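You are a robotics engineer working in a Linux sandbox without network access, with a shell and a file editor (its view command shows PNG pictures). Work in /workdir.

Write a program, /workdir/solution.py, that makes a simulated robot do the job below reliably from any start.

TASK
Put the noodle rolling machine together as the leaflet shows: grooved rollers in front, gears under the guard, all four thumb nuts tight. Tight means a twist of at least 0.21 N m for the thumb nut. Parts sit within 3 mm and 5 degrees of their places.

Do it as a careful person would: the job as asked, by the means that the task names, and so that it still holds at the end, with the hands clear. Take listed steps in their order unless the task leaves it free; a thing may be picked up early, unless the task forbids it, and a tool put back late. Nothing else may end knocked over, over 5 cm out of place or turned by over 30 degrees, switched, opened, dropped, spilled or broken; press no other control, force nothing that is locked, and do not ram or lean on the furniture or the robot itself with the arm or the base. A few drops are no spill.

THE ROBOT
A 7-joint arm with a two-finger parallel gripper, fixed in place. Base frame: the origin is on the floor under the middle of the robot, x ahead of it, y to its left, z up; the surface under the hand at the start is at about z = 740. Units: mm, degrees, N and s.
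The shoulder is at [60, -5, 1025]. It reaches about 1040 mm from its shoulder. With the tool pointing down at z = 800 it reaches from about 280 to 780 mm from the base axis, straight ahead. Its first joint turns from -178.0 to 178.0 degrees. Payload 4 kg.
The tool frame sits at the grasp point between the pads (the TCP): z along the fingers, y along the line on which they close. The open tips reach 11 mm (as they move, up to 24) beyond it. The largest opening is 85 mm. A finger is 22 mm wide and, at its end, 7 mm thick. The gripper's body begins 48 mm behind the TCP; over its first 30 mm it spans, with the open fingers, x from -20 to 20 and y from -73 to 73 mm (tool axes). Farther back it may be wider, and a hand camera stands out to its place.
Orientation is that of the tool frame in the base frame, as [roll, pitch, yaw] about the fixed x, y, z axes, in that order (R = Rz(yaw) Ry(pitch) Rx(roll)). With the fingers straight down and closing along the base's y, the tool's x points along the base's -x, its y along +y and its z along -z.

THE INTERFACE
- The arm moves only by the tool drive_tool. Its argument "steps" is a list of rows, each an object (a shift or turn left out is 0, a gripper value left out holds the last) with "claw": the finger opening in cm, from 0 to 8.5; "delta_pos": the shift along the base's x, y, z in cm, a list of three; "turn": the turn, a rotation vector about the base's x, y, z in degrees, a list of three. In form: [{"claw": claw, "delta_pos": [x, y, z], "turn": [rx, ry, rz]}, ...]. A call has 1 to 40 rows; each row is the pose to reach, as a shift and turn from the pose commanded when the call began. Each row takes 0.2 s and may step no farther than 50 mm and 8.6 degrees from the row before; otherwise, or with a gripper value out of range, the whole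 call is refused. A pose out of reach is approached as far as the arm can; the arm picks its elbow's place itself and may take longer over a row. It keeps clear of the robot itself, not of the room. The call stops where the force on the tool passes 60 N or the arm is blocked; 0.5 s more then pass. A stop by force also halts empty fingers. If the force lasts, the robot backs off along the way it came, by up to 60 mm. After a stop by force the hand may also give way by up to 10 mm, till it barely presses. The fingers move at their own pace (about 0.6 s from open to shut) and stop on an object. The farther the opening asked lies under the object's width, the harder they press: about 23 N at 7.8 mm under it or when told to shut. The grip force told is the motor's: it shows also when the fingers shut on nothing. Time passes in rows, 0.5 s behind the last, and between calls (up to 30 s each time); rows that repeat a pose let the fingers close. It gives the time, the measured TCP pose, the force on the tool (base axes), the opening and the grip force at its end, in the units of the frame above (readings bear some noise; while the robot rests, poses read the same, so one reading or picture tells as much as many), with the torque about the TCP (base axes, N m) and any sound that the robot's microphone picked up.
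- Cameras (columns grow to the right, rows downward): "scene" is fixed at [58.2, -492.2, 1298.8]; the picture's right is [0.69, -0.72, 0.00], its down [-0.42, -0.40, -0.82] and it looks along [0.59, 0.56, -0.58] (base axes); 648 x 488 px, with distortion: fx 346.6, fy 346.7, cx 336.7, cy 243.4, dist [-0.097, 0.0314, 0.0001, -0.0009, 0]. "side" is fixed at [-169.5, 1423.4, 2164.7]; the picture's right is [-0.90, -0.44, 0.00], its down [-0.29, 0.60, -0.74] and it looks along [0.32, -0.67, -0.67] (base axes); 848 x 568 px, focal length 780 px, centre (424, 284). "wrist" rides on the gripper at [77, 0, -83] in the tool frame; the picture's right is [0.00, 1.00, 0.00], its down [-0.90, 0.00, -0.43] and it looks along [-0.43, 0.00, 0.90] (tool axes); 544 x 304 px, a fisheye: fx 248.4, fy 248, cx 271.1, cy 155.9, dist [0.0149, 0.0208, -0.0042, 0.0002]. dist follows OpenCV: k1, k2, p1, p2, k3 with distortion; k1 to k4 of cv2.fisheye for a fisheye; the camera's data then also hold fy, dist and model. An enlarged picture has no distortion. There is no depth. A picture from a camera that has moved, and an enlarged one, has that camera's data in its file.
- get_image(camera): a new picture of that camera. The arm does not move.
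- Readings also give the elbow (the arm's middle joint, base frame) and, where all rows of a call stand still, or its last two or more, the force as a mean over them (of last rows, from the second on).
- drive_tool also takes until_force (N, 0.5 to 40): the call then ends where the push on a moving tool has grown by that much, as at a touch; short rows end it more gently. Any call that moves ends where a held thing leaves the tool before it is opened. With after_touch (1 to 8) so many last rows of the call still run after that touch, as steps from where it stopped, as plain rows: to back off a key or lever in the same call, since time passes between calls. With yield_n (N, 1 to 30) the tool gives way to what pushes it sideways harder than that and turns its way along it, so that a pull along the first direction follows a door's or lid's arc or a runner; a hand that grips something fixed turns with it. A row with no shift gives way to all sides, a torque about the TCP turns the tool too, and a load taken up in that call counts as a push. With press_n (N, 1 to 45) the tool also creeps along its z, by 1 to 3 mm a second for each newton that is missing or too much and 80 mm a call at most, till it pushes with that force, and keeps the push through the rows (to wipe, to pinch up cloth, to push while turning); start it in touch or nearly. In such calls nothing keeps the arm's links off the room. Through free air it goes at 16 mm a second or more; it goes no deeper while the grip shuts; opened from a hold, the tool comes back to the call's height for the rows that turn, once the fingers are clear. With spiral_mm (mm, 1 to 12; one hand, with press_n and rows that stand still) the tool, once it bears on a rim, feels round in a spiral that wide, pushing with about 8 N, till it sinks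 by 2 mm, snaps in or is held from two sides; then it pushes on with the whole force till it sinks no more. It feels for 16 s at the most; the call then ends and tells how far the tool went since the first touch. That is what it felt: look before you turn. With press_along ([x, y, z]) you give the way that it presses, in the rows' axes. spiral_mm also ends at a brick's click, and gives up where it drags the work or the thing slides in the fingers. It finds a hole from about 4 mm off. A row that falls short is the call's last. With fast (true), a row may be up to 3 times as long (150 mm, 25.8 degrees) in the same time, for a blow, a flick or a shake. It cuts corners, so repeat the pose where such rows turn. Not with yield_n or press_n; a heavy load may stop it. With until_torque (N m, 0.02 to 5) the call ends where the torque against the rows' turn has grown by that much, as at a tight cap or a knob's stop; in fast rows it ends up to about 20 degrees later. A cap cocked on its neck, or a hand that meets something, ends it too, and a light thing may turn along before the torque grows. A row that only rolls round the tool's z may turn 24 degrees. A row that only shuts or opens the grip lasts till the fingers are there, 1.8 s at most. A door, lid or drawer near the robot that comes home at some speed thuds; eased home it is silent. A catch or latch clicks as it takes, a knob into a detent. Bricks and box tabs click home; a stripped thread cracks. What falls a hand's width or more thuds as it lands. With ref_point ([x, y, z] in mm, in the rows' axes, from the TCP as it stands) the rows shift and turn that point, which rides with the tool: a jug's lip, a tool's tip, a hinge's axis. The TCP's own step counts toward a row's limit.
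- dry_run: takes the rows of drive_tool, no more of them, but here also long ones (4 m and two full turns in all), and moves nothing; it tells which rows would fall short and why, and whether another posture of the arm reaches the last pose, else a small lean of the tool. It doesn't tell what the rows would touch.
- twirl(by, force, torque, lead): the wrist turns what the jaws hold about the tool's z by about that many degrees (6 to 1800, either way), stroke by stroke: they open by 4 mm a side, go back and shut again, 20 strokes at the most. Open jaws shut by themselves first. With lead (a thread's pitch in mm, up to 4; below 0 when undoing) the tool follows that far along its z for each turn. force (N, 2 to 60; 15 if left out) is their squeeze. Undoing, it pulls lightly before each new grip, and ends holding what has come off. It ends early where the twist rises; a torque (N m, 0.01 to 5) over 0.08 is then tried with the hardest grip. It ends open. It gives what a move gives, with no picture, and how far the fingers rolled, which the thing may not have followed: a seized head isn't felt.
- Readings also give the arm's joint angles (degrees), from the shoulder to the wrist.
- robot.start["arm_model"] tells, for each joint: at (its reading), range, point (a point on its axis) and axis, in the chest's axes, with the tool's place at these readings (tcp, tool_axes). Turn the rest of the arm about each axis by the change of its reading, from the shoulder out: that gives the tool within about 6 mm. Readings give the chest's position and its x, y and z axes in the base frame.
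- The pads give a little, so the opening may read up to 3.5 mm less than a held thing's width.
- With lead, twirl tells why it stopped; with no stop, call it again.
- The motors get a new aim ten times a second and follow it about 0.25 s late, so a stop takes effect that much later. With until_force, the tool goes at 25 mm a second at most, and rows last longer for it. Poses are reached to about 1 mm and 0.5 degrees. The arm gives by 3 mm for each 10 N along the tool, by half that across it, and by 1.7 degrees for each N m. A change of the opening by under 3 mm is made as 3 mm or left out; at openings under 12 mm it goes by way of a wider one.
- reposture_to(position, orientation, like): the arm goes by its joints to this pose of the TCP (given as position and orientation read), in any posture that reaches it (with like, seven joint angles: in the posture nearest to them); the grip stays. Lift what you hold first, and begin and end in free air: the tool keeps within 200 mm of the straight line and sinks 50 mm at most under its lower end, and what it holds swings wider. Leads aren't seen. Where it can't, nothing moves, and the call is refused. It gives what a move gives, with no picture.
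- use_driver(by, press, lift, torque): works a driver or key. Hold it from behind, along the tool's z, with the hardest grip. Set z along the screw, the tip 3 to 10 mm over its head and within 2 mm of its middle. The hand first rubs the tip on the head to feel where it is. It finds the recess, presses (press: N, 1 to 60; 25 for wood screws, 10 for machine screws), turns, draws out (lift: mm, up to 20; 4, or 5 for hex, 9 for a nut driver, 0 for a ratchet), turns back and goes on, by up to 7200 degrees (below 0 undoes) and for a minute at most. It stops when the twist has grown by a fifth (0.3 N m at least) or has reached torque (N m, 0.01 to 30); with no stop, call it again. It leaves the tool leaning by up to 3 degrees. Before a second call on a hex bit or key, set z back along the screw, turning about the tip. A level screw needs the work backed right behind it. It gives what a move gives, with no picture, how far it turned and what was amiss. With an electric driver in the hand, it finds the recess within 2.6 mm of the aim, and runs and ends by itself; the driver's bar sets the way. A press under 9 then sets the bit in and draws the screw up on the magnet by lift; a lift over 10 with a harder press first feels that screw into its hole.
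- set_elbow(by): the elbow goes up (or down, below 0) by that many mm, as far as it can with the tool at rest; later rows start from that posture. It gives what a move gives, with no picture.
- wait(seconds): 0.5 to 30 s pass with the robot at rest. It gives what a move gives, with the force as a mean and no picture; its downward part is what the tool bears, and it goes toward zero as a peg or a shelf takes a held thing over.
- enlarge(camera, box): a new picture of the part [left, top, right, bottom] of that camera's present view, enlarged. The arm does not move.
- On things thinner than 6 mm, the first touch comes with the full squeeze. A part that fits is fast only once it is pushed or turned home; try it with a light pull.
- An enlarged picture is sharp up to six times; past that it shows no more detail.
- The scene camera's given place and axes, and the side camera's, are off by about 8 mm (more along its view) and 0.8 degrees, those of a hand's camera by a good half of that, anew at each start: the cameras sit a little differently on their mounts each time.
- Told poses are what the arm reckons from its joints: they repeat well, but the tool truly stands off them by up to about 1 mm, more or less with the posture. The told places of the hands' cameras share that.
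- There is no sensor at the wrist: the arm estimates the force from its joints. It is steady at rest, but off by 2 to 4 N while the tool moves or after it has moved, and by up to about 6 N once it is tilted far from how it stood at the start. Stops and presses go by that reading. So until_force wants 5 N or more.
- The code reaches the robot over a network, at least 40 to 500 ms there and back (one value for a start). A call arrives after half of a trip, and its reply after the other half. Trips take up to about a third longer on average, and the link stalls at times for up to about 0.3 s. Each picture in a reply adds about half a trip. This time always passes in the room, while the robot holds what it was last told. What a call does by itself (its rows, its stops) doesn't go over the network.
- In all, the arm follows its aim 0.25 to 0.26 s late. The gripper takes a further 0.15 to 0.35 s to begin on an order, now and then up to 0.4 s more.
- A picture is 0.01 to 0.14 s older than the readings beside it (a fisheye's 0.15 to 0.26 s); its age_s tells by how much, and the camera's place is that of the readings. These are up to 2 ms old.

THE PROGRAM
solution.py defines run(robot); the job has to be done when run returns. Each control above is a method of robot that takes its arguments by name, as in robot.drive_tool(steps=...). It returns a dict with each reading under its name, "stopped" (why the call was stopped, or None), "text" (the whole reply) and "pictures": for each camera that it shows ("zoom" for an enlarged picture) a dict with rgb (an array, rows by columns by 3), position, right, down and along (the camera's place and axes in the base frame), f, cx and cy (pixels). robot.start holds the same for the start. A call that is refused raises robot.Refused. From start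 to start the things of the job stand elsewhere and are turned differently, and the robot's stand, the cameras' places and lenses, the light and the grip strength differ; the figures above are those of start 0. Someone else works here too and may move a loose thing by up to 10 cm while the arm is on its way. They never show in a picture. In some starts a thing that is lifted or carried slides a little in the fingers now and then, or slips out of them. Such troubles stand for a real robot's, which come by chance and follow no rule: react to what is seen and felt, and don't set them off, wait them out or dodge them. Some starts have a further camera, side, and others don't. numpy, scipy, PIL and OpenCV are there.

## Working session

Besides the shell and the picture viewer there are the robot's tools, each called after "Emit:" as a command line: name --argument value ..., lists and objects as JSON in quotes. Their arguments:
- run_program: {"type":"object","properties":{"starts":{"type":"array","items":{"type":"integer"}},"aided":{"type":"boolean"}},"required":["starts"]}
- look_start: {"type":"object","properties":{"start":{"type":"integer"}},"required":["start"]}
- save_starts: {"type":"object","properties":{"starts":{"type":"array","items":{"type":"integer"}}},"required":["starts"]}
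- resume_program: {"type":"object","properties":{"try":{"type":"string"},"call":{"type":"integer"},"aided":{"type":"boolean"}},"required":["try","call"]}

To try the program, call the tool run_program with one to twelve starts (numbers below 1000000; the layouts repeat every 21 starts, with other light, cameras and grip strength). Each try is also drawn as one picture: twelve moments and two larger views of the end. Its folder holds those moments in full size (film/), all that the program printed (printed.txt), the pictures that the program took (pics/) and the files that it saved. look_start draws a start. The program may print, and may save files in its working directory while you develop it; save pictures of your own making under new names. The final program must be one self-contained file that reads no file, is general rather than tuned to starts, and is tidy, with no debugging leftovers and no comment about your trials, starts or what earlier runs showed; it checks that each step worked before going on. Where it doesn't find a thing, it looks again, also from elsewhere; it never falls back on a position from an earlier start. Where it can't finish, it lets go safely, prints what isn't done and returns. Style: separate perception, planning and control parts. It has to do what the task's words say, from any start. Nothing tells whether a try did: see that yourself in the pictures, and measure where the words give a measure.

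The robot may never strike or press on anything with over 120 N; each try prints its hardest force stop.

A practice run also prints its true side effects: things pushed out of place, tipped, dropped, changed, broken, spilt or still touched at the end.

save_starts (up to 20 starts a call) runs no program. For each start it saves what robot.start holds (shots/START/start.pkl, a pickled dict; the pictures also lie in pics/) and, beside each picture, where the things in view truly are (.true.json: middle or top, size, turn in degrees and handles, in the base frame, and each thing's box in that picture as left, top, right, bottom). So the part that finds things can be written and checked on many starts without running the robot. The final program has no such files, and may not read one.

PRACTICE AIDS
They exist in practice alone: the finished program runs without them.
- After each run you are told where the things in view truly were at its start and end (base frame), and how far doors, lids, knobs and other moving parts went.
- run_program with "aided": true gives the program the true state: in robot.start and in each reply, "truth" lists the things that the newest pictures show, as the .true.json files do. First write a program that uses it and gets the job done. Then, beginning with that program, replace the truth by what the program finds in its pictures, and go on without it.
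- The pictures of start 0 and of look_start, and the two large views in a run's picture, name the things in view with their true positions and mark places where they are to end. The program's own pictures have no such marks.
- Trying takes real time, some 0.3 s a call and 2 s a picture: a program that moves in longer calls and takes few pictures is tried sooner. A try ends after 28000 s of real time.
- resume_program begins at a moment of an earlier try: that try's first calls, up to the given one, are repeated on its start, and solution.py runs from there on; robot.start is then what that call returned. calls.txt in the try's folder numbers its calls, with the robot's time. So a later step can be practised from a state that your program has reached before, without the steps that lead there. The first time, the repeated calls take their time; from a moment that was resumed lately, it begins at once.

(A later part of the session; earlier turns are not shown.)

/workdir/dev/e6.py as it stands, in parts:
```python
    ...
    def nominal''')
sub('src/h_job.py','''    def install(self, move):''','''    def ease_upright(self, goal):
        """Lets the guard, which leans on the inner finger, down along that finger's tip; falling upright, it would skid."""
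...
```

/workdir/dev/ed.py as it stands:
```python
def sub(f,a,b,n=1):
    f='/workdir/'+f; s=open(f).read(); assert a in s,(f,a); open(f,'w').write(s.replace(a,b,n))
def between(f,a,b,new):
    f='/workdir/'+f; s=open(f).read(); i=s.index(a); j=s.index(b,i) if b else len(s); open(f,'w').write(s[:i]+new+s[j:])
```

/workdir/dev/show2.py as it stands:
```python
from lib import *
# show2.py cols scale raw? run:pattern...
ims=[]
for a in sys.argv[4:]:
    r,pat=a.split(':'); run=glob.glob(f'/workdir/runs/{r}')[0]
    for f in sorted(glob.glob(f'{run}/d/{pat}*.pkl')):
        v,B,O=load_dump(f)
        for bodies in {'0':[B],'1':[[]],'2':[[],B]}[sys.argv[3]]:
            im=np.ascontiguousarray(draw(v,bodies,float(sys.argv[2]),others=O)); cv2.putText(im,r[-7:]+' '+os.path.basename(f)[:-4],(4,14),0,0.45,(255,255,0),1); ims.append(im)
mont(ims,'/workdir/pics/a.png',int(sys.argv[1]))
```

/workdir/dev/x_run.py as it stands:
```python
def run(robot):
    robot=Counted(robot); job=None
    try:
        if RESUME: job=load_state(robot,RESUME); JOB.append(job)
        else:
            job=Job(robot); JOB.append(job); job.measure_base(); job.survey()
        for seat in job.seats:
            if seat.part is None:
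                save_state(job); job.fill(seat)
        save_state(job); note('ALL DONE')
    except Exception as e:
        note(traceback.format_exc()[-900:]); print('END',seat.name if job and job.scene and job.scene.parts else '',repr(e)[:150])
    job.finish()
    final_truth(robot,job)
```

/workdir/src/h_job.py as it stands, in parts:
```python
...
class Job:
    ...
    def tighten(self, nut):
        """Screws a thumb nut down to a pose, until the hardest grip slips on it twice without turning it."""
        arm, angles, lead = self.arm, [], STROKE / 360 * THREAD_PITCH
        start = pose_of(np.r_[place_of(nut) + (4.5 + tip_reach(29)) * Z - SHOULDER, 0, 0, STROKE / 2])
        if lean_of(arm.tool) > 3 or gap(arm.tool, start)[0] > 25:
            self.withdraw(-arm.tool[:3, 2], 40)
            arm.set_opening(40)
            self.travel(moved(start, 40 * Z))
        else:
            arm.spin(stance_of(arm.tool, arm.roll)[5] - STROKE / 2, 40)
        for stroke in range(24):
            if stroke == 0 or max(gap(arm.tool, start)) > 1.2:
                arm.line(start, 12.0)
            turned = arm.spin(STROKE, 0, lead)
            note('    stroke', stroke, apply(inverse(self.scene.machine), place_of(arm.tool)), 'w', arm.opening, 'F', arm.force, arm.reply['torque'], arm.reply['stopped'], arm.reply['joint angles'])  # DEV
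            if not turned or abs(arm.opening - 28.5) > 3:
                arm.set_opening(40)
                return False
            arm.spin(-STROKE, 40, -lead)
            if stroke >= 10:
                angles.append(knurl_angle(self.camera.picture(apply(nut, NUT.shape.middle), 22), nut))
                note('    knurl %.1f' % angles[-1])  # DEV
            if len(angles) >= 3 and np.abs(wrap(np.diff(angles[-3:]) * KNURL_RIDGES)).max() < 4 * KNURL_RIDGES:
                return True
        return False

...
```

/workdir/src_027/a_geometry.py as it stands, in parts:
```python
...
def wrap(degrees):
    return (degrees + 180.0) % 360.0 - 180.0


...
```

```bash
cd /workdir/dev; cut -c1-330 ../runs/031_start0/log.txt; python show2.py 3 0.8 0 030_start6:556 030_start6:571 030_start6:586
```

```text
[487] start -2.1 0.22 [51.0]
[584] decay [0.29 0.21 0.16 0.13] [0.37 0.23 0.12 0.01 0.39 0.26 0.17 0.18 0.17 0.33 0.22 0.1  0.02 0.21 0.21 0.23 0.2  0.28 0.31 0.15 0.06 0.04 0.34 0.21] [48.0]
[600] open 0.1 [48.0]
[603] back -5.5 [48.0]
[607] pressed [-2.3 -3.4 19.3] [ 0.96  0.03 11.52] 14.7
[614]  turned (np.float64(0.8485281374237843), np.float64(59.59892928755116)) [-5.3 -4.  17.4] [0.33, 0.21, 0.36] None 0.33 [48.0] 14.4
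[625] top 20 -6.2 0.13 [48.0]
[629] pressed [-5.7 -4.5 30.4] [ 0.46 -0.27 11.32] 8.4
[636]  turned (np.float64(1.7058722109230762), np.float64(59.604475481819584)) [-1.6 -3.1 28.1] [0.11, 0.48, 0.42] None 0.1 [48.0] 10.5
[647] top 30 -5.9 0.08 [48.0]
[651] pressed [-9.5 -5.9 42.1] [-1.04 -0.37 11.32] 12.0
[658]  turned (np.float64(0.5099019513592304), np.float64(59.80605116116384)) [-8.1 -4.1 39.2] [-0.18, 0.41, 0.12] None 0.13 [45.0] 12.3
[669] top 40 -8.3 0.1 [45.0]Traceback (most recent call last):
  File "/workdir/dev/show2.py", line 10, in <module>
    mont(ims,'/workdir/pics/a.png',int(sys.argv[1]))
    ~~~~^^^^^^^^^^^^^^^^^^^^^^^^^^^^^^^^^^^^^^^^^^^^
  File "/workdir/dev/mont.py", line 7, in mont
    w=max(i.width for i in ims); h=max(i.height for i in ims)
ValueError: max() iterable argument is empty
```

View /workdir/pics/a.png

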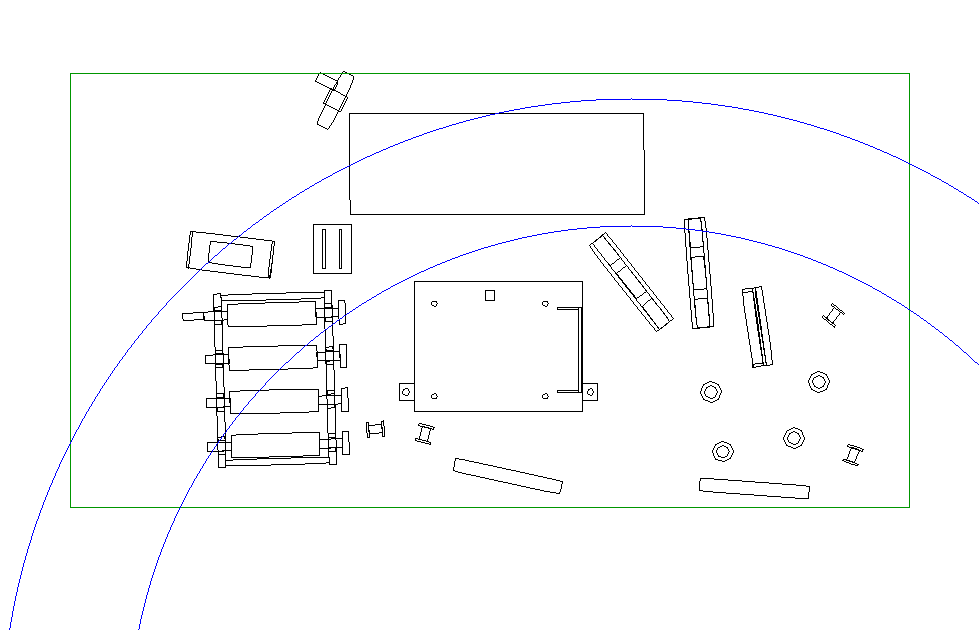

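```bash
cd /workdir/dev; python - <<'E'
from ed import *
sub('src/h_job.py','''slips on it twice without turning it."""''','''slips on it three times without turning it."""''')
sub('src/h_job.py','''if len(angles) >= 3 and np.abs(wrap(np.diff(angles[-3:])''','''if len(angles) >= 4 and np.abs(wrap(np.diff(angles[-4:])''')
E
./b.sh x_run.py
```

```text
2448 lines
```

Emit:
run_program --starts '[1,3,7,8,9,10,15]' --aided true

```text
start 1: the program ran to its end; ended at 1430 s after 629 calls; force stops 0; side effects: none; picture: runs/032_start1/film.png
truly, at the start (base frame, mm): side frame middle [527.0, -191.0, 787.0], turned -97.0 degrees; clamp bar middle [355.0, -255.0, 746.0], turned 0.0 degrees; side frame middle [651.0, -256.0, 787.0], turned -94.0 degrees; clamp bar middle [397.0, -236.0, 746.0], turned -6.0 degrees; grooved roller middle [352.0, 271.0, 764.0], turned -70.0 degrees; grooved roller middle [410.0, 291.0, 764.0], turned -70.0 degrees; smooth roller middle [469.0, 312.0, 764.0], turned -70.0 degrees; drive roller middle [522.0, 348.0, 764.0], turned -70.0 degrees; bearing block middle [316.0, -276.0, 751.0], turned 175.0 degrees; bearing block middle [614.0, -426.0, 751.0], turned 16.0 degrees; bearing block middle [461.0, -443.0, 751.0], turned 168.0 degrees; bearing block middle [641.0, -75.0, 751.0], turned 147.0 degrees; gear guard middle [769.0, -354.0, 786.0], turned -67.0 degrees; feed table middle [630.0, 388.0, 771.0], turned -92.0 degrees; hand wheel middle [854.0, 369.0, 782.0], turned -72.0 degrees; thumb nut middle [473.0, -357.0, 747.0], turned -63.0 degrees
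truly, at the end (base frame, mm): side frame middle [500.0, -79.0, 801.0], turned -90.0 degrees; clamp bar middle [500.0, -78.0, 854.0], turned 90.0 degrees; side frame middle [500.0, 79.0, 801.0], turned -90.0 degrees; clamp bar middle [501.0, 79.0, 854.0], turned -90.0 degrees; grooved roller middle [470.0, -4.0, 819.0], turned -90.0 degrees; grooved roller middle [470.0, -4.0, 788.0], turned -90.0 degrees; smooth roller middle [531.0, -3.0, 788.0], turned -90.0 degrees; drive roller middle [531.0, 12.0, 819.0], turned -90.0 degrees; bearing block middle [531.0, -79.0, 836.0], turned 90.0 degrees; bearing block middle [470.0, -78.0, 836.0], turned 90.0 degrees; bearing block middle [531.0, 78.0, 836.0], turned -90.0 degrees; bearing block middle [469.0, 79.0, 836.0], turned 90.0 degrees; gear guard middle [500.0, -110.0, 800.0], turned -90.0 degrees; feed table middle [577.0, 0.0, 785.0], turned 90.0 degrees; hand wheel middle [531.0, 123.0, 819.0], turned -90.0 degrees; thumb nut middle [434.0, 79.0, 868.0], turned 50.0 degrees
calib 8 8 [-24.11  -0.    -3.2    0.69   0.4   -0.83   2.85   0.22 -12.23   0.15   0.4    0.46] rms 1.02
calib 8 8 [-0.01  0.02  0.05  0.01  0.01  0.   -0.05  0.02 -0.04  0.    0.01  0.  ] rms 1.03
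Trying again: the gear guard slipped out of the fingers.

start 3: the program ran to its end; ended at 1516 s after 624 calls; force stops 0; side effects: none; picture: runs/032_start3/film.png
truly, at the start (base frame, mm): side frame middle [515.0, -100.0, 787.0], turned 55.0 degrees; clamp bar middle [347.0, -250.0, 746.0], turned -175.0 degrees; side frame middle [700.0, -151.0, 787.0], turned -78.0 degrees; clamp bar middle [401.0, 98.0, 746.0], turned 20.0 degrees; grooved roller middle [405.0, 435.0, 764.0], turned -96.0 degrees; grooved roller middle [466.0, 429.0, 764.0], turned -96.0 degrees; smooth roller middle [528.0, 423.0, 764.0], turned -96.0 degrees; drive roller middle [591.0, 432.0, 764.0], turned -96.0 degrees; bearing block middle [512.0, -280.0, 751.0], turned 130.0 degrees; bearing block middle [779.0, -236.0, 751.0], turned 67.0 degrees; bearing block middle [380.0, -34.0, 751.0], turned 122.0 degrees; bearing block middle [562.0, -389.0, 751.0], turned 155.0 degrees; gear guard middle [610.0, -221.0, 786.0], turned -90.0 degrees; feed table middle [806.0, 492.0, 771.0], turned 13.0 degrees; hand wheel middle [395.0, 291.0, 782.0], turned 4.0 degrees; thumb nut middle [398.0, -232.0, 747.0], turned -100.0 degrees
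truly, at the end (base frame, mm): side frame middle [550.0, 229.0, 801.0], turned 90.0 degrees; clamp bar middle [551.0, 230.0, 854.0], turned -90.0 degrees; side frame middle [550.0, 71.0, 801.0], turned -90.0 degrees; clamp bar middle [550.0, 71.0, 854.0], turned 90.0 degrees; grooved roller middle [520.0, 146.0, 788.0], turned -90.0 degrees; grooved roller middle [519.0, 147.0, 819.0], turned -90.0 degrees; smooth roller middle [580.0, 146.0, 788.0], turned -90.0 degrees; drive roller middle [579.0, 162.0, 819.0], turned -90.0 degrees; bearing block middle [519.0, 229.0, 836.0], turned 91.0 degrees; bearing block middle [580.0, 71.0, 836.0], turned 90.0 degrees; bearing block middle [520.0, 71.0, 836.0], turned 91.0 degrees; bearing block middle [579.0, 229.0, 836.0], turned 90.0 degrees; gear guard middle [550.0, 41.0, 800.0], turned -90.0 degrees; feed table middle [627.0, 150.0, 785.0], turned -90.0 degrees; hand wheel middle [579.0, 272.0, 819.0], turned -90.0 degrees; thumb nut middle [484.0, 71.0, 868.0], turned -8.0 degrees
calib 8 8 [-8.16  1.24 -0.91  0.09 -0.23  0.63 -3.21  0.52 10.3  -0.53  0.29  0.01] rms 1.24
calib 8 8 [-0.01 -0.02  0.02 -0.01 -0.01  0.03 -0.11 -0.04  0.03 -0.01  0.02 -0.03] rms 1.24
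Trying again: the grasp on the thumb nut failed.

start 7: the program ran to its end; ended at 1512 s after 648 calls; force stops 0; side effects: none; picture: runs/032_start7/film.png
truly, at the start (base frame, mm): side frame middle [542.0, 424.0, 787.0], turned -22.0 degrees; clamp bar middle [405.0, 196.0, 746.0], turned 36.0 degrees; side frame middle [664.0, 361.0, 787.0], turned -44.0 degrees; clamp bar middle [462.0, 239.0, 746.0], turned 48.0 degrees; grooved roller middle [49.0, 589.0, 764.0], turned -26.0 degrees; grooved roller middle [77.0, 645.0, 764.0], turned -26.0 degrees; smooth roller middle [104.0, 700.0, 764.0], turned -26.0 degrees; drive roller middle [118.0, 763.0, 764.0], turned -26.0 degrees; bearing block middle [154.0, 497.0, 751.0], turned -2.0 degrees; bearing block middle [490.0, 320.0, 751.0], turned -167.0 degrees; bearing block middle [355.0, 323.0, 751.0], turned -148.0 degrees; bearing block middle [697.0, 74.0, 751.0], turned -12.0 degrees; gear guard middle [688.0, 219.0, 786.0], turned -30.0 degrees; feed table middle [307.0, 636.0, 771.0], turned 57.0 degrees; hand wheel middle [345.0, 816.0, 782.0], turned -157.0 degrees; thumb nut middle [574.0, 222.0, 747.0], turned -93.0 degrees
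truly, at the end (base frame, mm): side frame middle [297.0, 551.0, 801.0], turned -45.0 degrees; clamp bar middle [409.0, 440.0, 854.0], turned 135.0 degrees; side frame middle [410.0, 439.0, 801.0], turned -45.0 degrees; clamp bar middle [298.0, 550.0, 854.0], turned 135.0 degrees; grooved roller middle [335.0, 470.0, 788.0], turned -45.0 degrees; grooved roller middle [335.0, 470.0, 819.0], turned -45.0 degrees; smooth roller middle [378.0, 513.0, 788.0], turned -45.0 degrees; drive roller middle [366.0, 524.0, 819.0], turned -45.0 degrees; bearing block middle [276.0, 530.0, 836.0], turned -45.0 degrees; bearing block middle [389.0, 418.0, 836.0], turned 136.0 degrees; bearing block middle [431.0, 459.0, 836.0], turned 135.0 degrees; bearing block middle [318.0, 572.0, 836.0], turned -45.0 degrees; gear guard middle [432.0, 418.0, 800.0], turned -45.0 degrees; feed table middle [408.0, 549.0, 785.0], turned -45.0 degrees; hand wheel middle [287.0, 602.0, 819.0], turned -45.0 degrees; thumb nut middle [251.0, 504.0, 868.0], turned 42.0 degrees
calib 8 8 [ 7.59 11.65 11.36  0.51 -0.43  0.29  2.61 -1.25 -2.92  0.17 -0.11 -0.05] rms 0.9
calib 8 8 [ 0.    0.   -0.    0.01  0.   -0.01  0.   -0.05  0.01 -0.01 -0.    0.01] rms 0.89
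Trying again: the grasp on the thumb nut failed.

start 8: the program ran to its end; ended at 722 s after 306 calls; force stops 0; side effects: none; picture: runs/032_start8/film.png
truly, at the start (base frame, mm): side frame middle [545.0, 346.0, 787.0], turned 55.0 degrees; clamp bar middle [286.0, 357.0, 746.0], turned 81.0 degrees; side frame middle [741.0, 202.0, 787.0], turned -85.0 degrees; clamp bar middle [398.0, 273.0, 746.0], turned 139.0 degrees; grooved roller middle [36.0, 596.0, 764.0], turned -46.0 degrees; grooved roller middle [80.0, 640.0, 764.0], turned -46.0 degrees; smooth roller middle [125.0, 683.0, 764.0], turned -46.0 degrees; drive roller middle [158.0, 737.0, 764.0], turned -46.0 degrees; bearing block middle [499.0, 195.0, 751.0], turned 105.0 degrees; bearing block middle [568.0, 423.0, 751.0], turned 40.0 degrees; bearing block middle [655.0, 391.0, 751.0], turned -118.0 degrees; bearing block middle [674.0, 20.0, 751.0], turned 6.0 degrees; gear guard middle [769.0, 382.0, 786.0], turned 113.0 degrees; feed table middle [235.0, 844.0, 771.0], turned 26.0 degrees; hand wheel middle [277.0, 630.0, 782.0], turned 47.0 degrees; thumb nut middle [508.0, 133.0, 747.0], turned -49.0 degrees
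truly, at the end (base frame, mm): side frame middle [298.0, 551.0, 801.0], turned 135.0 degrees; clamp bar middle [297.0, 551.0, 854.0], turned 135.0 degrees; side frame middle [410.0, 440.0, 801.0], turned -45.0 degrees; clamp bar middle [321.0, 639.0, 794.0], turned -30.0 degrees; grooved roller middle [336.0, 471.0, 820.0], turned -45.0 degrees; grooved roller middle [335.0, 471.0, 788.0], turned -45.0 degrees; smooth roller middle [378.0, 514.0, 788.0], turned -45.0 degrees; drive roller middle [367.0, 525.0, 820.0], turned -45.0 degrees; bearing block middle [277.0, 530.0, 836.0], turned 135.0 degrees; bearing block middle [388.0, 418.0, 836.0], turned 135.0 degrees; bearing block middle [430.0, 460.0, 836.0], turned -45.0 degrees; bearing block middle [319.0, 572.0, 836.0], turned 135.0 degrees; gear guard middle [769.0, 382.0, 786.0], turned 113.0 degrees; feed table middle [235.0, 844.0, 771.0], turned 26.0 degrees; hand wheel middle [236.0, 605.0, 754.0], turned -2.0 degrees; thumb nut middle [508.0, 133.0, 747.0], turned -49.0 degrees
calib 8 8 [-4.23  0.35  1.81  0.2   0.74 -0.66  2.55 -1.41 -5.55 -0.32 -0.18  0.16] rms 1.27
calib 8 8 [-0.01  0.03 -0.04  0.01  0.   -0.04 -0.   -0.16  0.07 -0.03 -0.    0.04] rms 0.98
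Trying again: the left bar isn't seen in its place.
END right bar Impasse('no way is found to fetch the right bar')

start 9: the program ran to its end; ended at 1628 s after 602 calls; force stops 0; side effects: none; picture: runs/032_start9/film.png
truly, at the start (base frame, mm): side frame middle [652.0, 240.0, 787.0], turned -45.0 degrees; clamp bar middle [389.0, 184.0, 746.0], turned 83.0 degrees; side frame middle [685.0, 190.0, 787.0], turned -42.0 degrees; clamp bar middle [502.0, 110.0, 746.0], turned 114.0 degrees; grooved roller middle [121.0, 423.0, 764.0], turned -37.0 degrees; grooved roller middle [159.0, 473.0, 764.0], turned -37.0 degrees; smooth roller middle [197.0, 522.0, 764.0], turned -37.0 degrees; drive roller middle [222.0, 581.0, 764.0], turned -37.0 degrees; bearing block middle [419.0, 531.0, 751.0], turned -22.0 degrees; bearing block middle [796.0, 74.0, 751.0], turned -154.0 degrees; bearing block middle [644.0, -138.0, 751.0], turned -58.0 degrees; bearing block middle [564.0, 404.0, 751.0], turned -163.0 degrees; gear guard middle [681.0, 91.0, 786.0], turned -51.0 degrees; feed table middle [256.0, 689.0, 771.0], turned -41.0 degrees; hand wheel middle [475.0, 815.0, 782.0], turned -65.0 degrees; thumb nut middle [541.0, 39.0, 747.0], turned -31.0 degrees
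truly, at the end (base frame, mm): side frame middle [369.0, 409.0, 801.0], turned -45.0 degrees; clamp bar middle [480.0, 298.0, 854.0], turned 135.0 degrees; side frame middle [480.0, 298.0, 801.0], turned -45.0 degrees; clamp bar middle [368.0, 410.0, 854.0], turned 135.0 degrees; grooved roller middle [406.0, 329.0, 819.0], turned -45.0 degrees; grooved roller middle [406.0, 329.0, 788.0], turned -45.0 degrees; smooth roller middle [450.0, 372.0, 788.0], turned -45.0 degrees; drive roller middle [438.0, 383.0, 819.0], turned -45.0 degrees; bearing block middle [390.0, 431.0, 836.0], turned -45.0 degrees; bearing block middle [502.0, 319.0, 836.0], turned 135.0 degrees; bearing block middle [348.0, 388.0, 836.0], turned -45.0 degrees; bearing block middle [458.0, 277.0, 836.0], turned -45.0 degrees; gear guard middle [502.0, 275.0, 800.0], turned -45.0 degrees; feed table middle [479.0, 408.0, 785.0], turned 133.0 degrees; hand wheel middle [360.0, 462.0, 819.0], turned -45.0 degrees; thumb nut middle [415.0, 456.0, 868.0], turned 96.0 degrees
calib 8 8 [ 0.49  0.23  5.92  0.44  0.05 -0.08  5.68  1.95  7.23 -0.01  0.69  0.16] rms 1.0
calib 8 8 [ 0.    0.   -0.01  0.   -0.   -0.    0.01 -0.    0.02  0.   -0.    0.  ] rms 0.99

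start 10: the program ran to its end; ended at 1521 s after 593 calls; force stops 0; side effects: none; picture: runs/032_start10/film.png
truly, at the start (base frame, mm): side frame middle [489.0, 375.0, 787.0], turned -43.0 degrees; clamp bar middle [213.0, 359.0, 746.0], turned 71.0 degrees; side frame middle [593.0, 296.0, 787.0], turned -53.0 degrees; clamp bar middle [430.0, 211.0, 746.0], turned 152.0 degrees; grooved roller middle [41.0, 533.0, 764.0], turned -40.0 degrees; grooved roller middle [81.0, 581.0, 764.0], turned -40.0 degrees; smooth roller middle [120.0, 628.0, 764.0], turned -40.0 degrees; drive roller middle [148.0, 686.0, 764.0], turned -40.0 degrees; bearing block middle [696.0, 186.0, 751.0], turned 11.0 degrees; bearing block middle [320.0, 189.0, 751.0], turned 40.0 degrees; bearing block middle [490.0, 168.0, 751.0], turned 60.0 degrees; bearing block middle [640.0, 79.0, 751.0], turned -173.0 degrees; gear guard middle [640.0, 244.0, 786.0], turned -51.0 degrees; feed table middle [253.0, 884.0, 771.0], turned 114.0 degrees; hand wheel middle [261.0, 652.0, 782.0], turned 57.0 degrees; thumb nut middle [585.0, 133.0, 747.0], turned -59.0 degrees
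truly, at the end (base frame, mm): side frame middle [375.0, 403.0, 801.0], turned -45.0 degrees; clamp bar middle [374.0, 403.0, 854.0], turned -45.0 degrees; side frame middle [262.0, 516.0, 801.0], turned -45.0 degrees; clamp bar middle [262.0, 515.0, 854.0], turned 135.0 degrees; grooved roller middle [299.0, 436.0, 819.0], turned -45.0 degrees; grooved roller middle [300.0, 436.0, 788.0], turned -45.0 degrees; smooth roller middle [342.0, 478.0, 788.0], turned -45.0 degrees; drive roller middle [332.0, 489.0, 819.0], turned -45.0 degrees; bearing block middle [283.0, 537.0, 836.0], turned 135.0 degrees; bearing block middle [396.0, 425.0, 836.0], turned 135.0 degrees; bearing block middle [353.0, 382.0, 836.0], turned 135.0 degrees; bearing block middle [241.0, 494.0, 836.0], turned -45.0 degrees; gear guard middle [396.0, 381.0, 800.0], turned -45.0 degrees; feed table middle [373.0, 514.0, 785.0], turned 135.0 degrees; hand wheel middle [253.0, 567.0, 819.0], turned -45.0 degrees; thumb nut middle [327.0, 357.0, 868.0], turned 59.0 degrees
calib 8 8 [ 2.91  9.34  2.47  0.36 -0.41 -0.82  2.72  1.86 -2.78 -0.21  0.52  0.02] rms 1.03
calib 8 8 [ 0.03  0.02  0.1   0.01 -0.   -0.02  0.09 -0.01 -0.07 -0.   -0.01  0.02] rms 1.21

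start 15: the program ran to its end; ended at 538 s after 272 calls; force stops 0; side effects: none; picture: runs/032_start15/film.png
truly, at the start (base frame, mm): side frame middle [567.0, 360.0, 787.0], turned -77.0 degrees; clamp bar middle [293.0, 343.0, 746.0], turned -134.0 degrees; side frame middle [702.0, 218.0, 787.0], turned -142.0 degrees; clamp bar middle [429.0, 231.0, 746.0], turned 69.0 degrees; grooved roller middle [29.0, 612.0, 764.0], turned -57.0 degrees; grooved roller middle [81.0, 646.0, 764.0], turned -57.0 degrees; smooth roller middle [133.0, 680.0, 764.0], turned -57.0 degrees; drive roller middle [176.0, 727.0, 764.0], turned -57.0 degrees; bearing block middle [615.0, 207.0, 751.0], turned 134.0 degrees; bearing block middle [643.0, 99.0, 751.0], turned -44.0 degrees; bearing block middle [493.0, 277.0, 751.0], turned -171.0 degrees; bearing block middle [449.0, 105.0, 751.0], turned 121.0 degrees; gear guard middle [751.0, 407.0, 786.0], turned -63.0 degrees; feed table middle [238.0, 873.0, 771.0], turned 117.0 degrees; hand wheel middle [250.0, 560.0, 782.0], turned 139.0 degrees; thumb nut middle [494.0, 133.0, 747.0], turned -53.0 degrees
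truly, at the end (base frame, mm): side frame middle [567.0, 360.0, 787.0], turned -77.0 degrees; clamp bar middle [293.0, 343.0, 746.0], turned -134.0 degrees; side frame middle [785.0, 254.0, 787.0], turned -60.0 degrees; clamp bar middle [429.0, 231.0, 746.0], turned 69.0 degrees; grooved roller middle [29.0, 612.0, 764.0], turned -57.0 degrees; grooved roller middle [81.0, 646.0, 764.0], turned -57.0 degrees; smooth roller middle [133.0, 680.0, 764.0], turned -57.0 degrees; drive roller middle [176.0, 727.0, 764.0], turned -57.0 degrees; bearing block middle [615.0, 207.0, 751.0], turned 134.0 degrees; bearing block middle [643.0, 99.0, 751.0], turned -44.0 degrees; bearing block middle [493.0, 277.0, 751.0], turned -171.0 degrees; bearing block middle [449.0, 105.0, 751.0], turned 121.0 degrees; gear guard middle [751.0, 407.0, 786.0], turned -63.0 degrees; feed table middle [238.0, 873.0, 771.0], turned 117.0 degrees; hand wheel middle [250.0, 560.0, 782.0], turned 139.0 degrees; thumb nut middle [494.0, 133.0, 747.0], turned -53.0 degrees
calib 8 8 [ 4.86  5.68  4.22  0.32 -0.36 -0.2   3.76 -1.12  3.66  0.21 -0.35 -0.06] rms 0.79
calib 8 8 [-0.01 -0.02 -0.   -0.01  0.    0.01 -0.02  0.06 -0.01  0.01  0.   -0.02] rms 1.0
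END left frame Impasse("the left frame couldn't be fitted")
```

```bash
cd /workdir/dev; python sumlog.py odd 032 2>&1 | tail -120; wc -l ../src/*
```

```text
== 032_start1
184 rear left block (460,-443) w25 l0: s0.90/1.0 c25.2 h1.05/1.4 p-0.2 i0.98/2.0[1.5, -1.3, 0.1, 0.0, -0.0, -0.2]
221 rear right block (317,-276) w25 l0: s0.51/1.1[0.6, 1.0, 0.1, -0.0, -0.1, -1.7] c25.2 h1.06/1.2 p0.4 i0.85/0.8
277 front left nut (474,-356) w29 l0: s0.92/1.4 c28.3 h1.00/0.5 p9.1 felt p-0.0 k4 k4 k-2 k-3 k-3 k-4 i0.87/0.8
340 rear left nut (520,-462) w29 l0: s0.94/0.2 c28.3 h1.03/0.4 p9.2 felt p0.1 k-1 k9 k12 k-11 k8 k8 k11 k8 i0.83/0.5
546 gear guard BENCH gear guard (769,-355) w19 l35: s0.98/1.3 c18.7 <555 SETBACK the gear guard slipped out of the fingers> <561 found gear guard [ 507 -332 786] 0 False m95> <561 review [ 500 -278 845. ] missing []>
590 hand wheel (855,369) w16 l33: s0.89/1.0 c16.1 h0.98/0.8 p0.1 home16.1 p-0.1 p-0.1 i0.85/0.3 <624 ALL DONE> TRUTH n=16 bias [-0.1 -0.2  0.1] [('front left block', [-1.8, -0.2, -0.1])]
== 032_start10
100 lower rear roller (122,628) w32 l0: s0.82/0.5 c31.5 h0.95/1.3 p2.2 i0.96/0.6
389 front right nut (586,131) w29 l0: s0.93/0.5 c27.9 h1.01/0.3 p8.6 felt p-0.9 k-7 k8 k8 k7 k7 i0.86/0.4
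502 feed table BENCH feed table (256,883) w53 l45 sk-15: s0.87/1.5 c54.7 h0.76/0.3 p-0.5 s0.86/1.8
558 hand wheel (264,652) w16 l13: s0.77/1.6 c16.0 h0.93/1.5 p-0.0 home16.0 p-0.2 p-0.2 i0.82/0.4 <588 ALL DONE> TRUTH n=16 bias [-0.7  1.3 -0. ] []
== 032_start15
42 left frame BENCH side frame (702,218) w18 l10: s0.94/0.2 c18.1 h0.89/3.7[-1.2, -0.1, 3.5, 0.0, -0.7, -0.0] p0.7 s0.94/1.0
57 left frame BENCH side frame (744,169) w18 l20: s0.94/0.2 c18.1 h0.92/1.2 p-1.0 s0.96/0.3
71 left frame BENCH side frame (785,254) w18 l20: s0.96/0.2 c18.1 h0.96/1.0 p-1.0 s0.96/0.7
85 left frame BENCH side frame (784,253) w18 l20: s0.94/0.2 c18.1 h0.97/0.9 p-0.8 s0.96/0.5
99 left frame BENCH side frame (785,254) w18 l20: s0.96/0.3 c18.1 h0.96/1.1 p-0.9 s0.95/0.5
113 left frame BENCH side frame (785,254) w18 l20: s0.97/0.4 c18.1 h0.93/1.2 p-0.8 s0.96/0.3
127 left frame BENCH side frame (785,254) w18 l20: s0.95/0.2 c18.1 h0.97/0.8 p-1.1 s0.95/0.4
141 left frame BENCH side frame (785,254) w18 l20: s0.96/0.2 c18.1 h0.98/1.2 p-1.0 s0.97/0.5
155 left frame BENCH side frame (785,254) w18 l20: s0.96/0.2 c18.1 h0.93/1.0 p-1.1 s0.95/0.7
169 left frame BENCH side frame (784,254) w18 l20: s0.96/0.3 c18.1 h0.94/1.0 p-1.0 s0.95/0.5
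183 left frame BENCH side frame (785,254) w18 l20: s0.95/0.2 c18.1 h0.98/1.1 p-1.2 s0.97/0.8
197 left frame BENCH side frame (785,253) w18 l20: s0.94/0.2 c18.1 h0.91/1.2 p-1.2 s0.96/0.9
211 left frame BENCH side frame (784,253) w18 l20: s0.95/0.1 c18.1 h0.96/1.2 p-1.0 s0.95/1.0
225 left frame BENCH side frame (785,253) w18 l20: s0.96/0.1 c18.1 h0.93/1.0 p-1.1 s0.97/1.1
239 left frame BENCH side frame (785,253) w18 l20: s0.95/0.2 c18.1 h0.95/1.0 p-1.1 s0.96/0.6
253 left frame BENCH side frame (786,254) w18 l20: s0.96/0.3 c18.1 h0.96/1.1 p-1.0 s0.96/0.5 <267 Traceback (most recent call last):> !!raise Impasse(f"the {seat.name} couldn't be fitted") !!<run_path>.Impasse: the left frame couldn't be fitted TRUTH n=16 bias [ -50.4 -164.2  -45.7] [('right frame', [567.0, 360.0, 787.0]), ('right bar', [293.0, 343.0, 746.0]), ('right frame', [785.0, 254.0, 787.0]), ('right bar', [429.0, 231.0, 746.0]), ('lower front roller', [29.0, 612.0, 764.0]), ('lower front roller', [81.0, 646.0, 764.0]), ('lower rear roller', [133.0, 680.0, 764.0]), ('drive roller', [176.0, 727.0, 764.0]), ('front right block', [615.0, 207.0, 751.0]), ('front right block', [643.0, 99.0, 751.0]), ('front right block', [493.0, 277.0, 751.0]), ('front right block', [449.0, 105.0, 751.0]), ('gear guard', [751.0, 407.0, 786.0]), ('feed table', [238.0, 873.0, 771.0]), ('hand wheel', [250
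== 032_start3
275 front left nut (415,-317) w29 l0: s0.89/1.0 c0.0 <284 SETBACK the grasp on the thumb nut failed> <290 found thumb nut [ 365 -303 749] 0 False m98> <290 review [ 413 -317 749] missing []>
511 feed table BENCH feed table (805,492) w53 l45: s0.84/0.7 c52.9 h0.96/3.2[-0.7, -0.1, -3.1, -0.3, -2.7, -0.3] p2.2 s0.91/1.7
585 hand wheel (394,292) w16 l7: s0.90/1.3 c15.9 h1.01/0.1 p0.7 home15.9 p-0.0 p-0.0 i0.80/0.9 <619 ALL DONE> TRUTH n=17 bias [-0.2 -0.4 -1.7] [('gear guard', [-0.0, 2.2, 0.0])]
== 032_start7
43 left frame BENCH feed table (307,635) w53 l0: s0.88/0.7 c52.7 h1.05/0.6 p-0.9 s0.69/1.9
367 rear left nut (582,128) w29 l0: s0.96/0.3 c0.0 <376 SETBACK the grasp on the thumb nut failed> <383 found thumb nut [664 114 747] 0 False m98> <383 review [581 128 747] missing []>
550 feed table BENCH feed table (-105,744) w53 l15: s0.98/0.7 c52.7 h1.07/0.4 p-1.4 s0.61/0.9
610 hand wheel (345,814) w16 l41: s0.89/1.5 c16.0 h0.94/0.7 p-0.2 home16.0 p-0.6 p-0.6 i0.75/0.8 <643 ALL DONE> TRUTH n=16 bias [ 0.2  0.2 -0.3] [('gear guard', [1.3, 1.6, -0.1])]
== 032_start8
236 left bar (399,274) w18 l0: s0.92/0.5 c18.0 h0.59/21.6[21.2, -0.0, 4.2, 0.2, 7.8, 0.9] p-0.4 i0.00/0.8[-0.0, 0.8, -0.0, 0.0, -0.0, -0.3] i0.00/3.7[3.6, 0.6, -0.0, -0.0, -0.0, 0.1] i0.00/5.7[-5.3, 2.0, -0.1, -0.0, 0.0, 0.1] <260 SETBACK the left bar isn't seen in its place> i0.00/5.9[-5.3, -2.5, -0.1, -0.0, 0.0, -0.1] i0.00/3.5[3.5, 0.3, -0.0, -0.0, -0.0, 0.2] i0.00/5.9[-5.6, 1.8, -0.1, 0.0, 0.0, 0.1] <271 gone hand wheel [267 628 780 ]> <271 found hand wheel [236 605 754] 2 False m93> <271 found clamp bar [320 639 793] 0 True m97> <281 found clamp bar [320 639 793] 0 True m80> <281 review [297 551 854] missing []>
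281 left bar (286,359) w18 l0: s0.93/0.9 c18.0 h1.06/0.2 p0.6 i0.97/0.9 <301 Traceback (most recent call last):> !!raise Impasse(f"no way is found to fetch the {seat.name}") !!<run_path>.Impasse: no way is found to fetch the right bar TRUTH n=16 bias [-0.2 -0.2 -0.1] [('left bar', [321.0, 639.0, 794.0]), ('gear guard', [769.0, 382.0, 786.0]), ('feed table', [235.0, 844.0, 771.0]), ('hand wheel', [236.0, 605.0, 754.0]), ('front right nut', [508.0, 133.0, 747.0])]
== 032_start9
226 rear right block (796,75) w25 l15: s0.85/0.8 c25.2 h1.07/4.9[2.8, -0.2, 4.0, -0.7, -1.7, -0.5] p-0.0 i0.86/1.1
520 feed table (256,690) w53 l30: s0.85/1.4 c52.9 h0.90/0.6 p2.2 i0.93/1.1
569 hand wheel (475,815) w16 l58: s0.83/1.1 c16.0 h0.94/1.3 p-0.2 home16.0 p-0.5 p-0.5 i0.88/0.8 <597 ALL DONE> TRUTH n=16 bias [-0.2 -0.1  0.5] [('lower rear roller', [1.1, -1.1, 1.0])]
   263 ../src/a_geometry.py
   224 ../src/b_shapes.py
   285 ../src/c_vision.py
   313 ../src/d_finding.py
   170 ../src/e_reach.py
   419 ../src/f_grasps.py
   161 ../src/g_arm.py
   529 ../src/h_job.py
  2364 total
```

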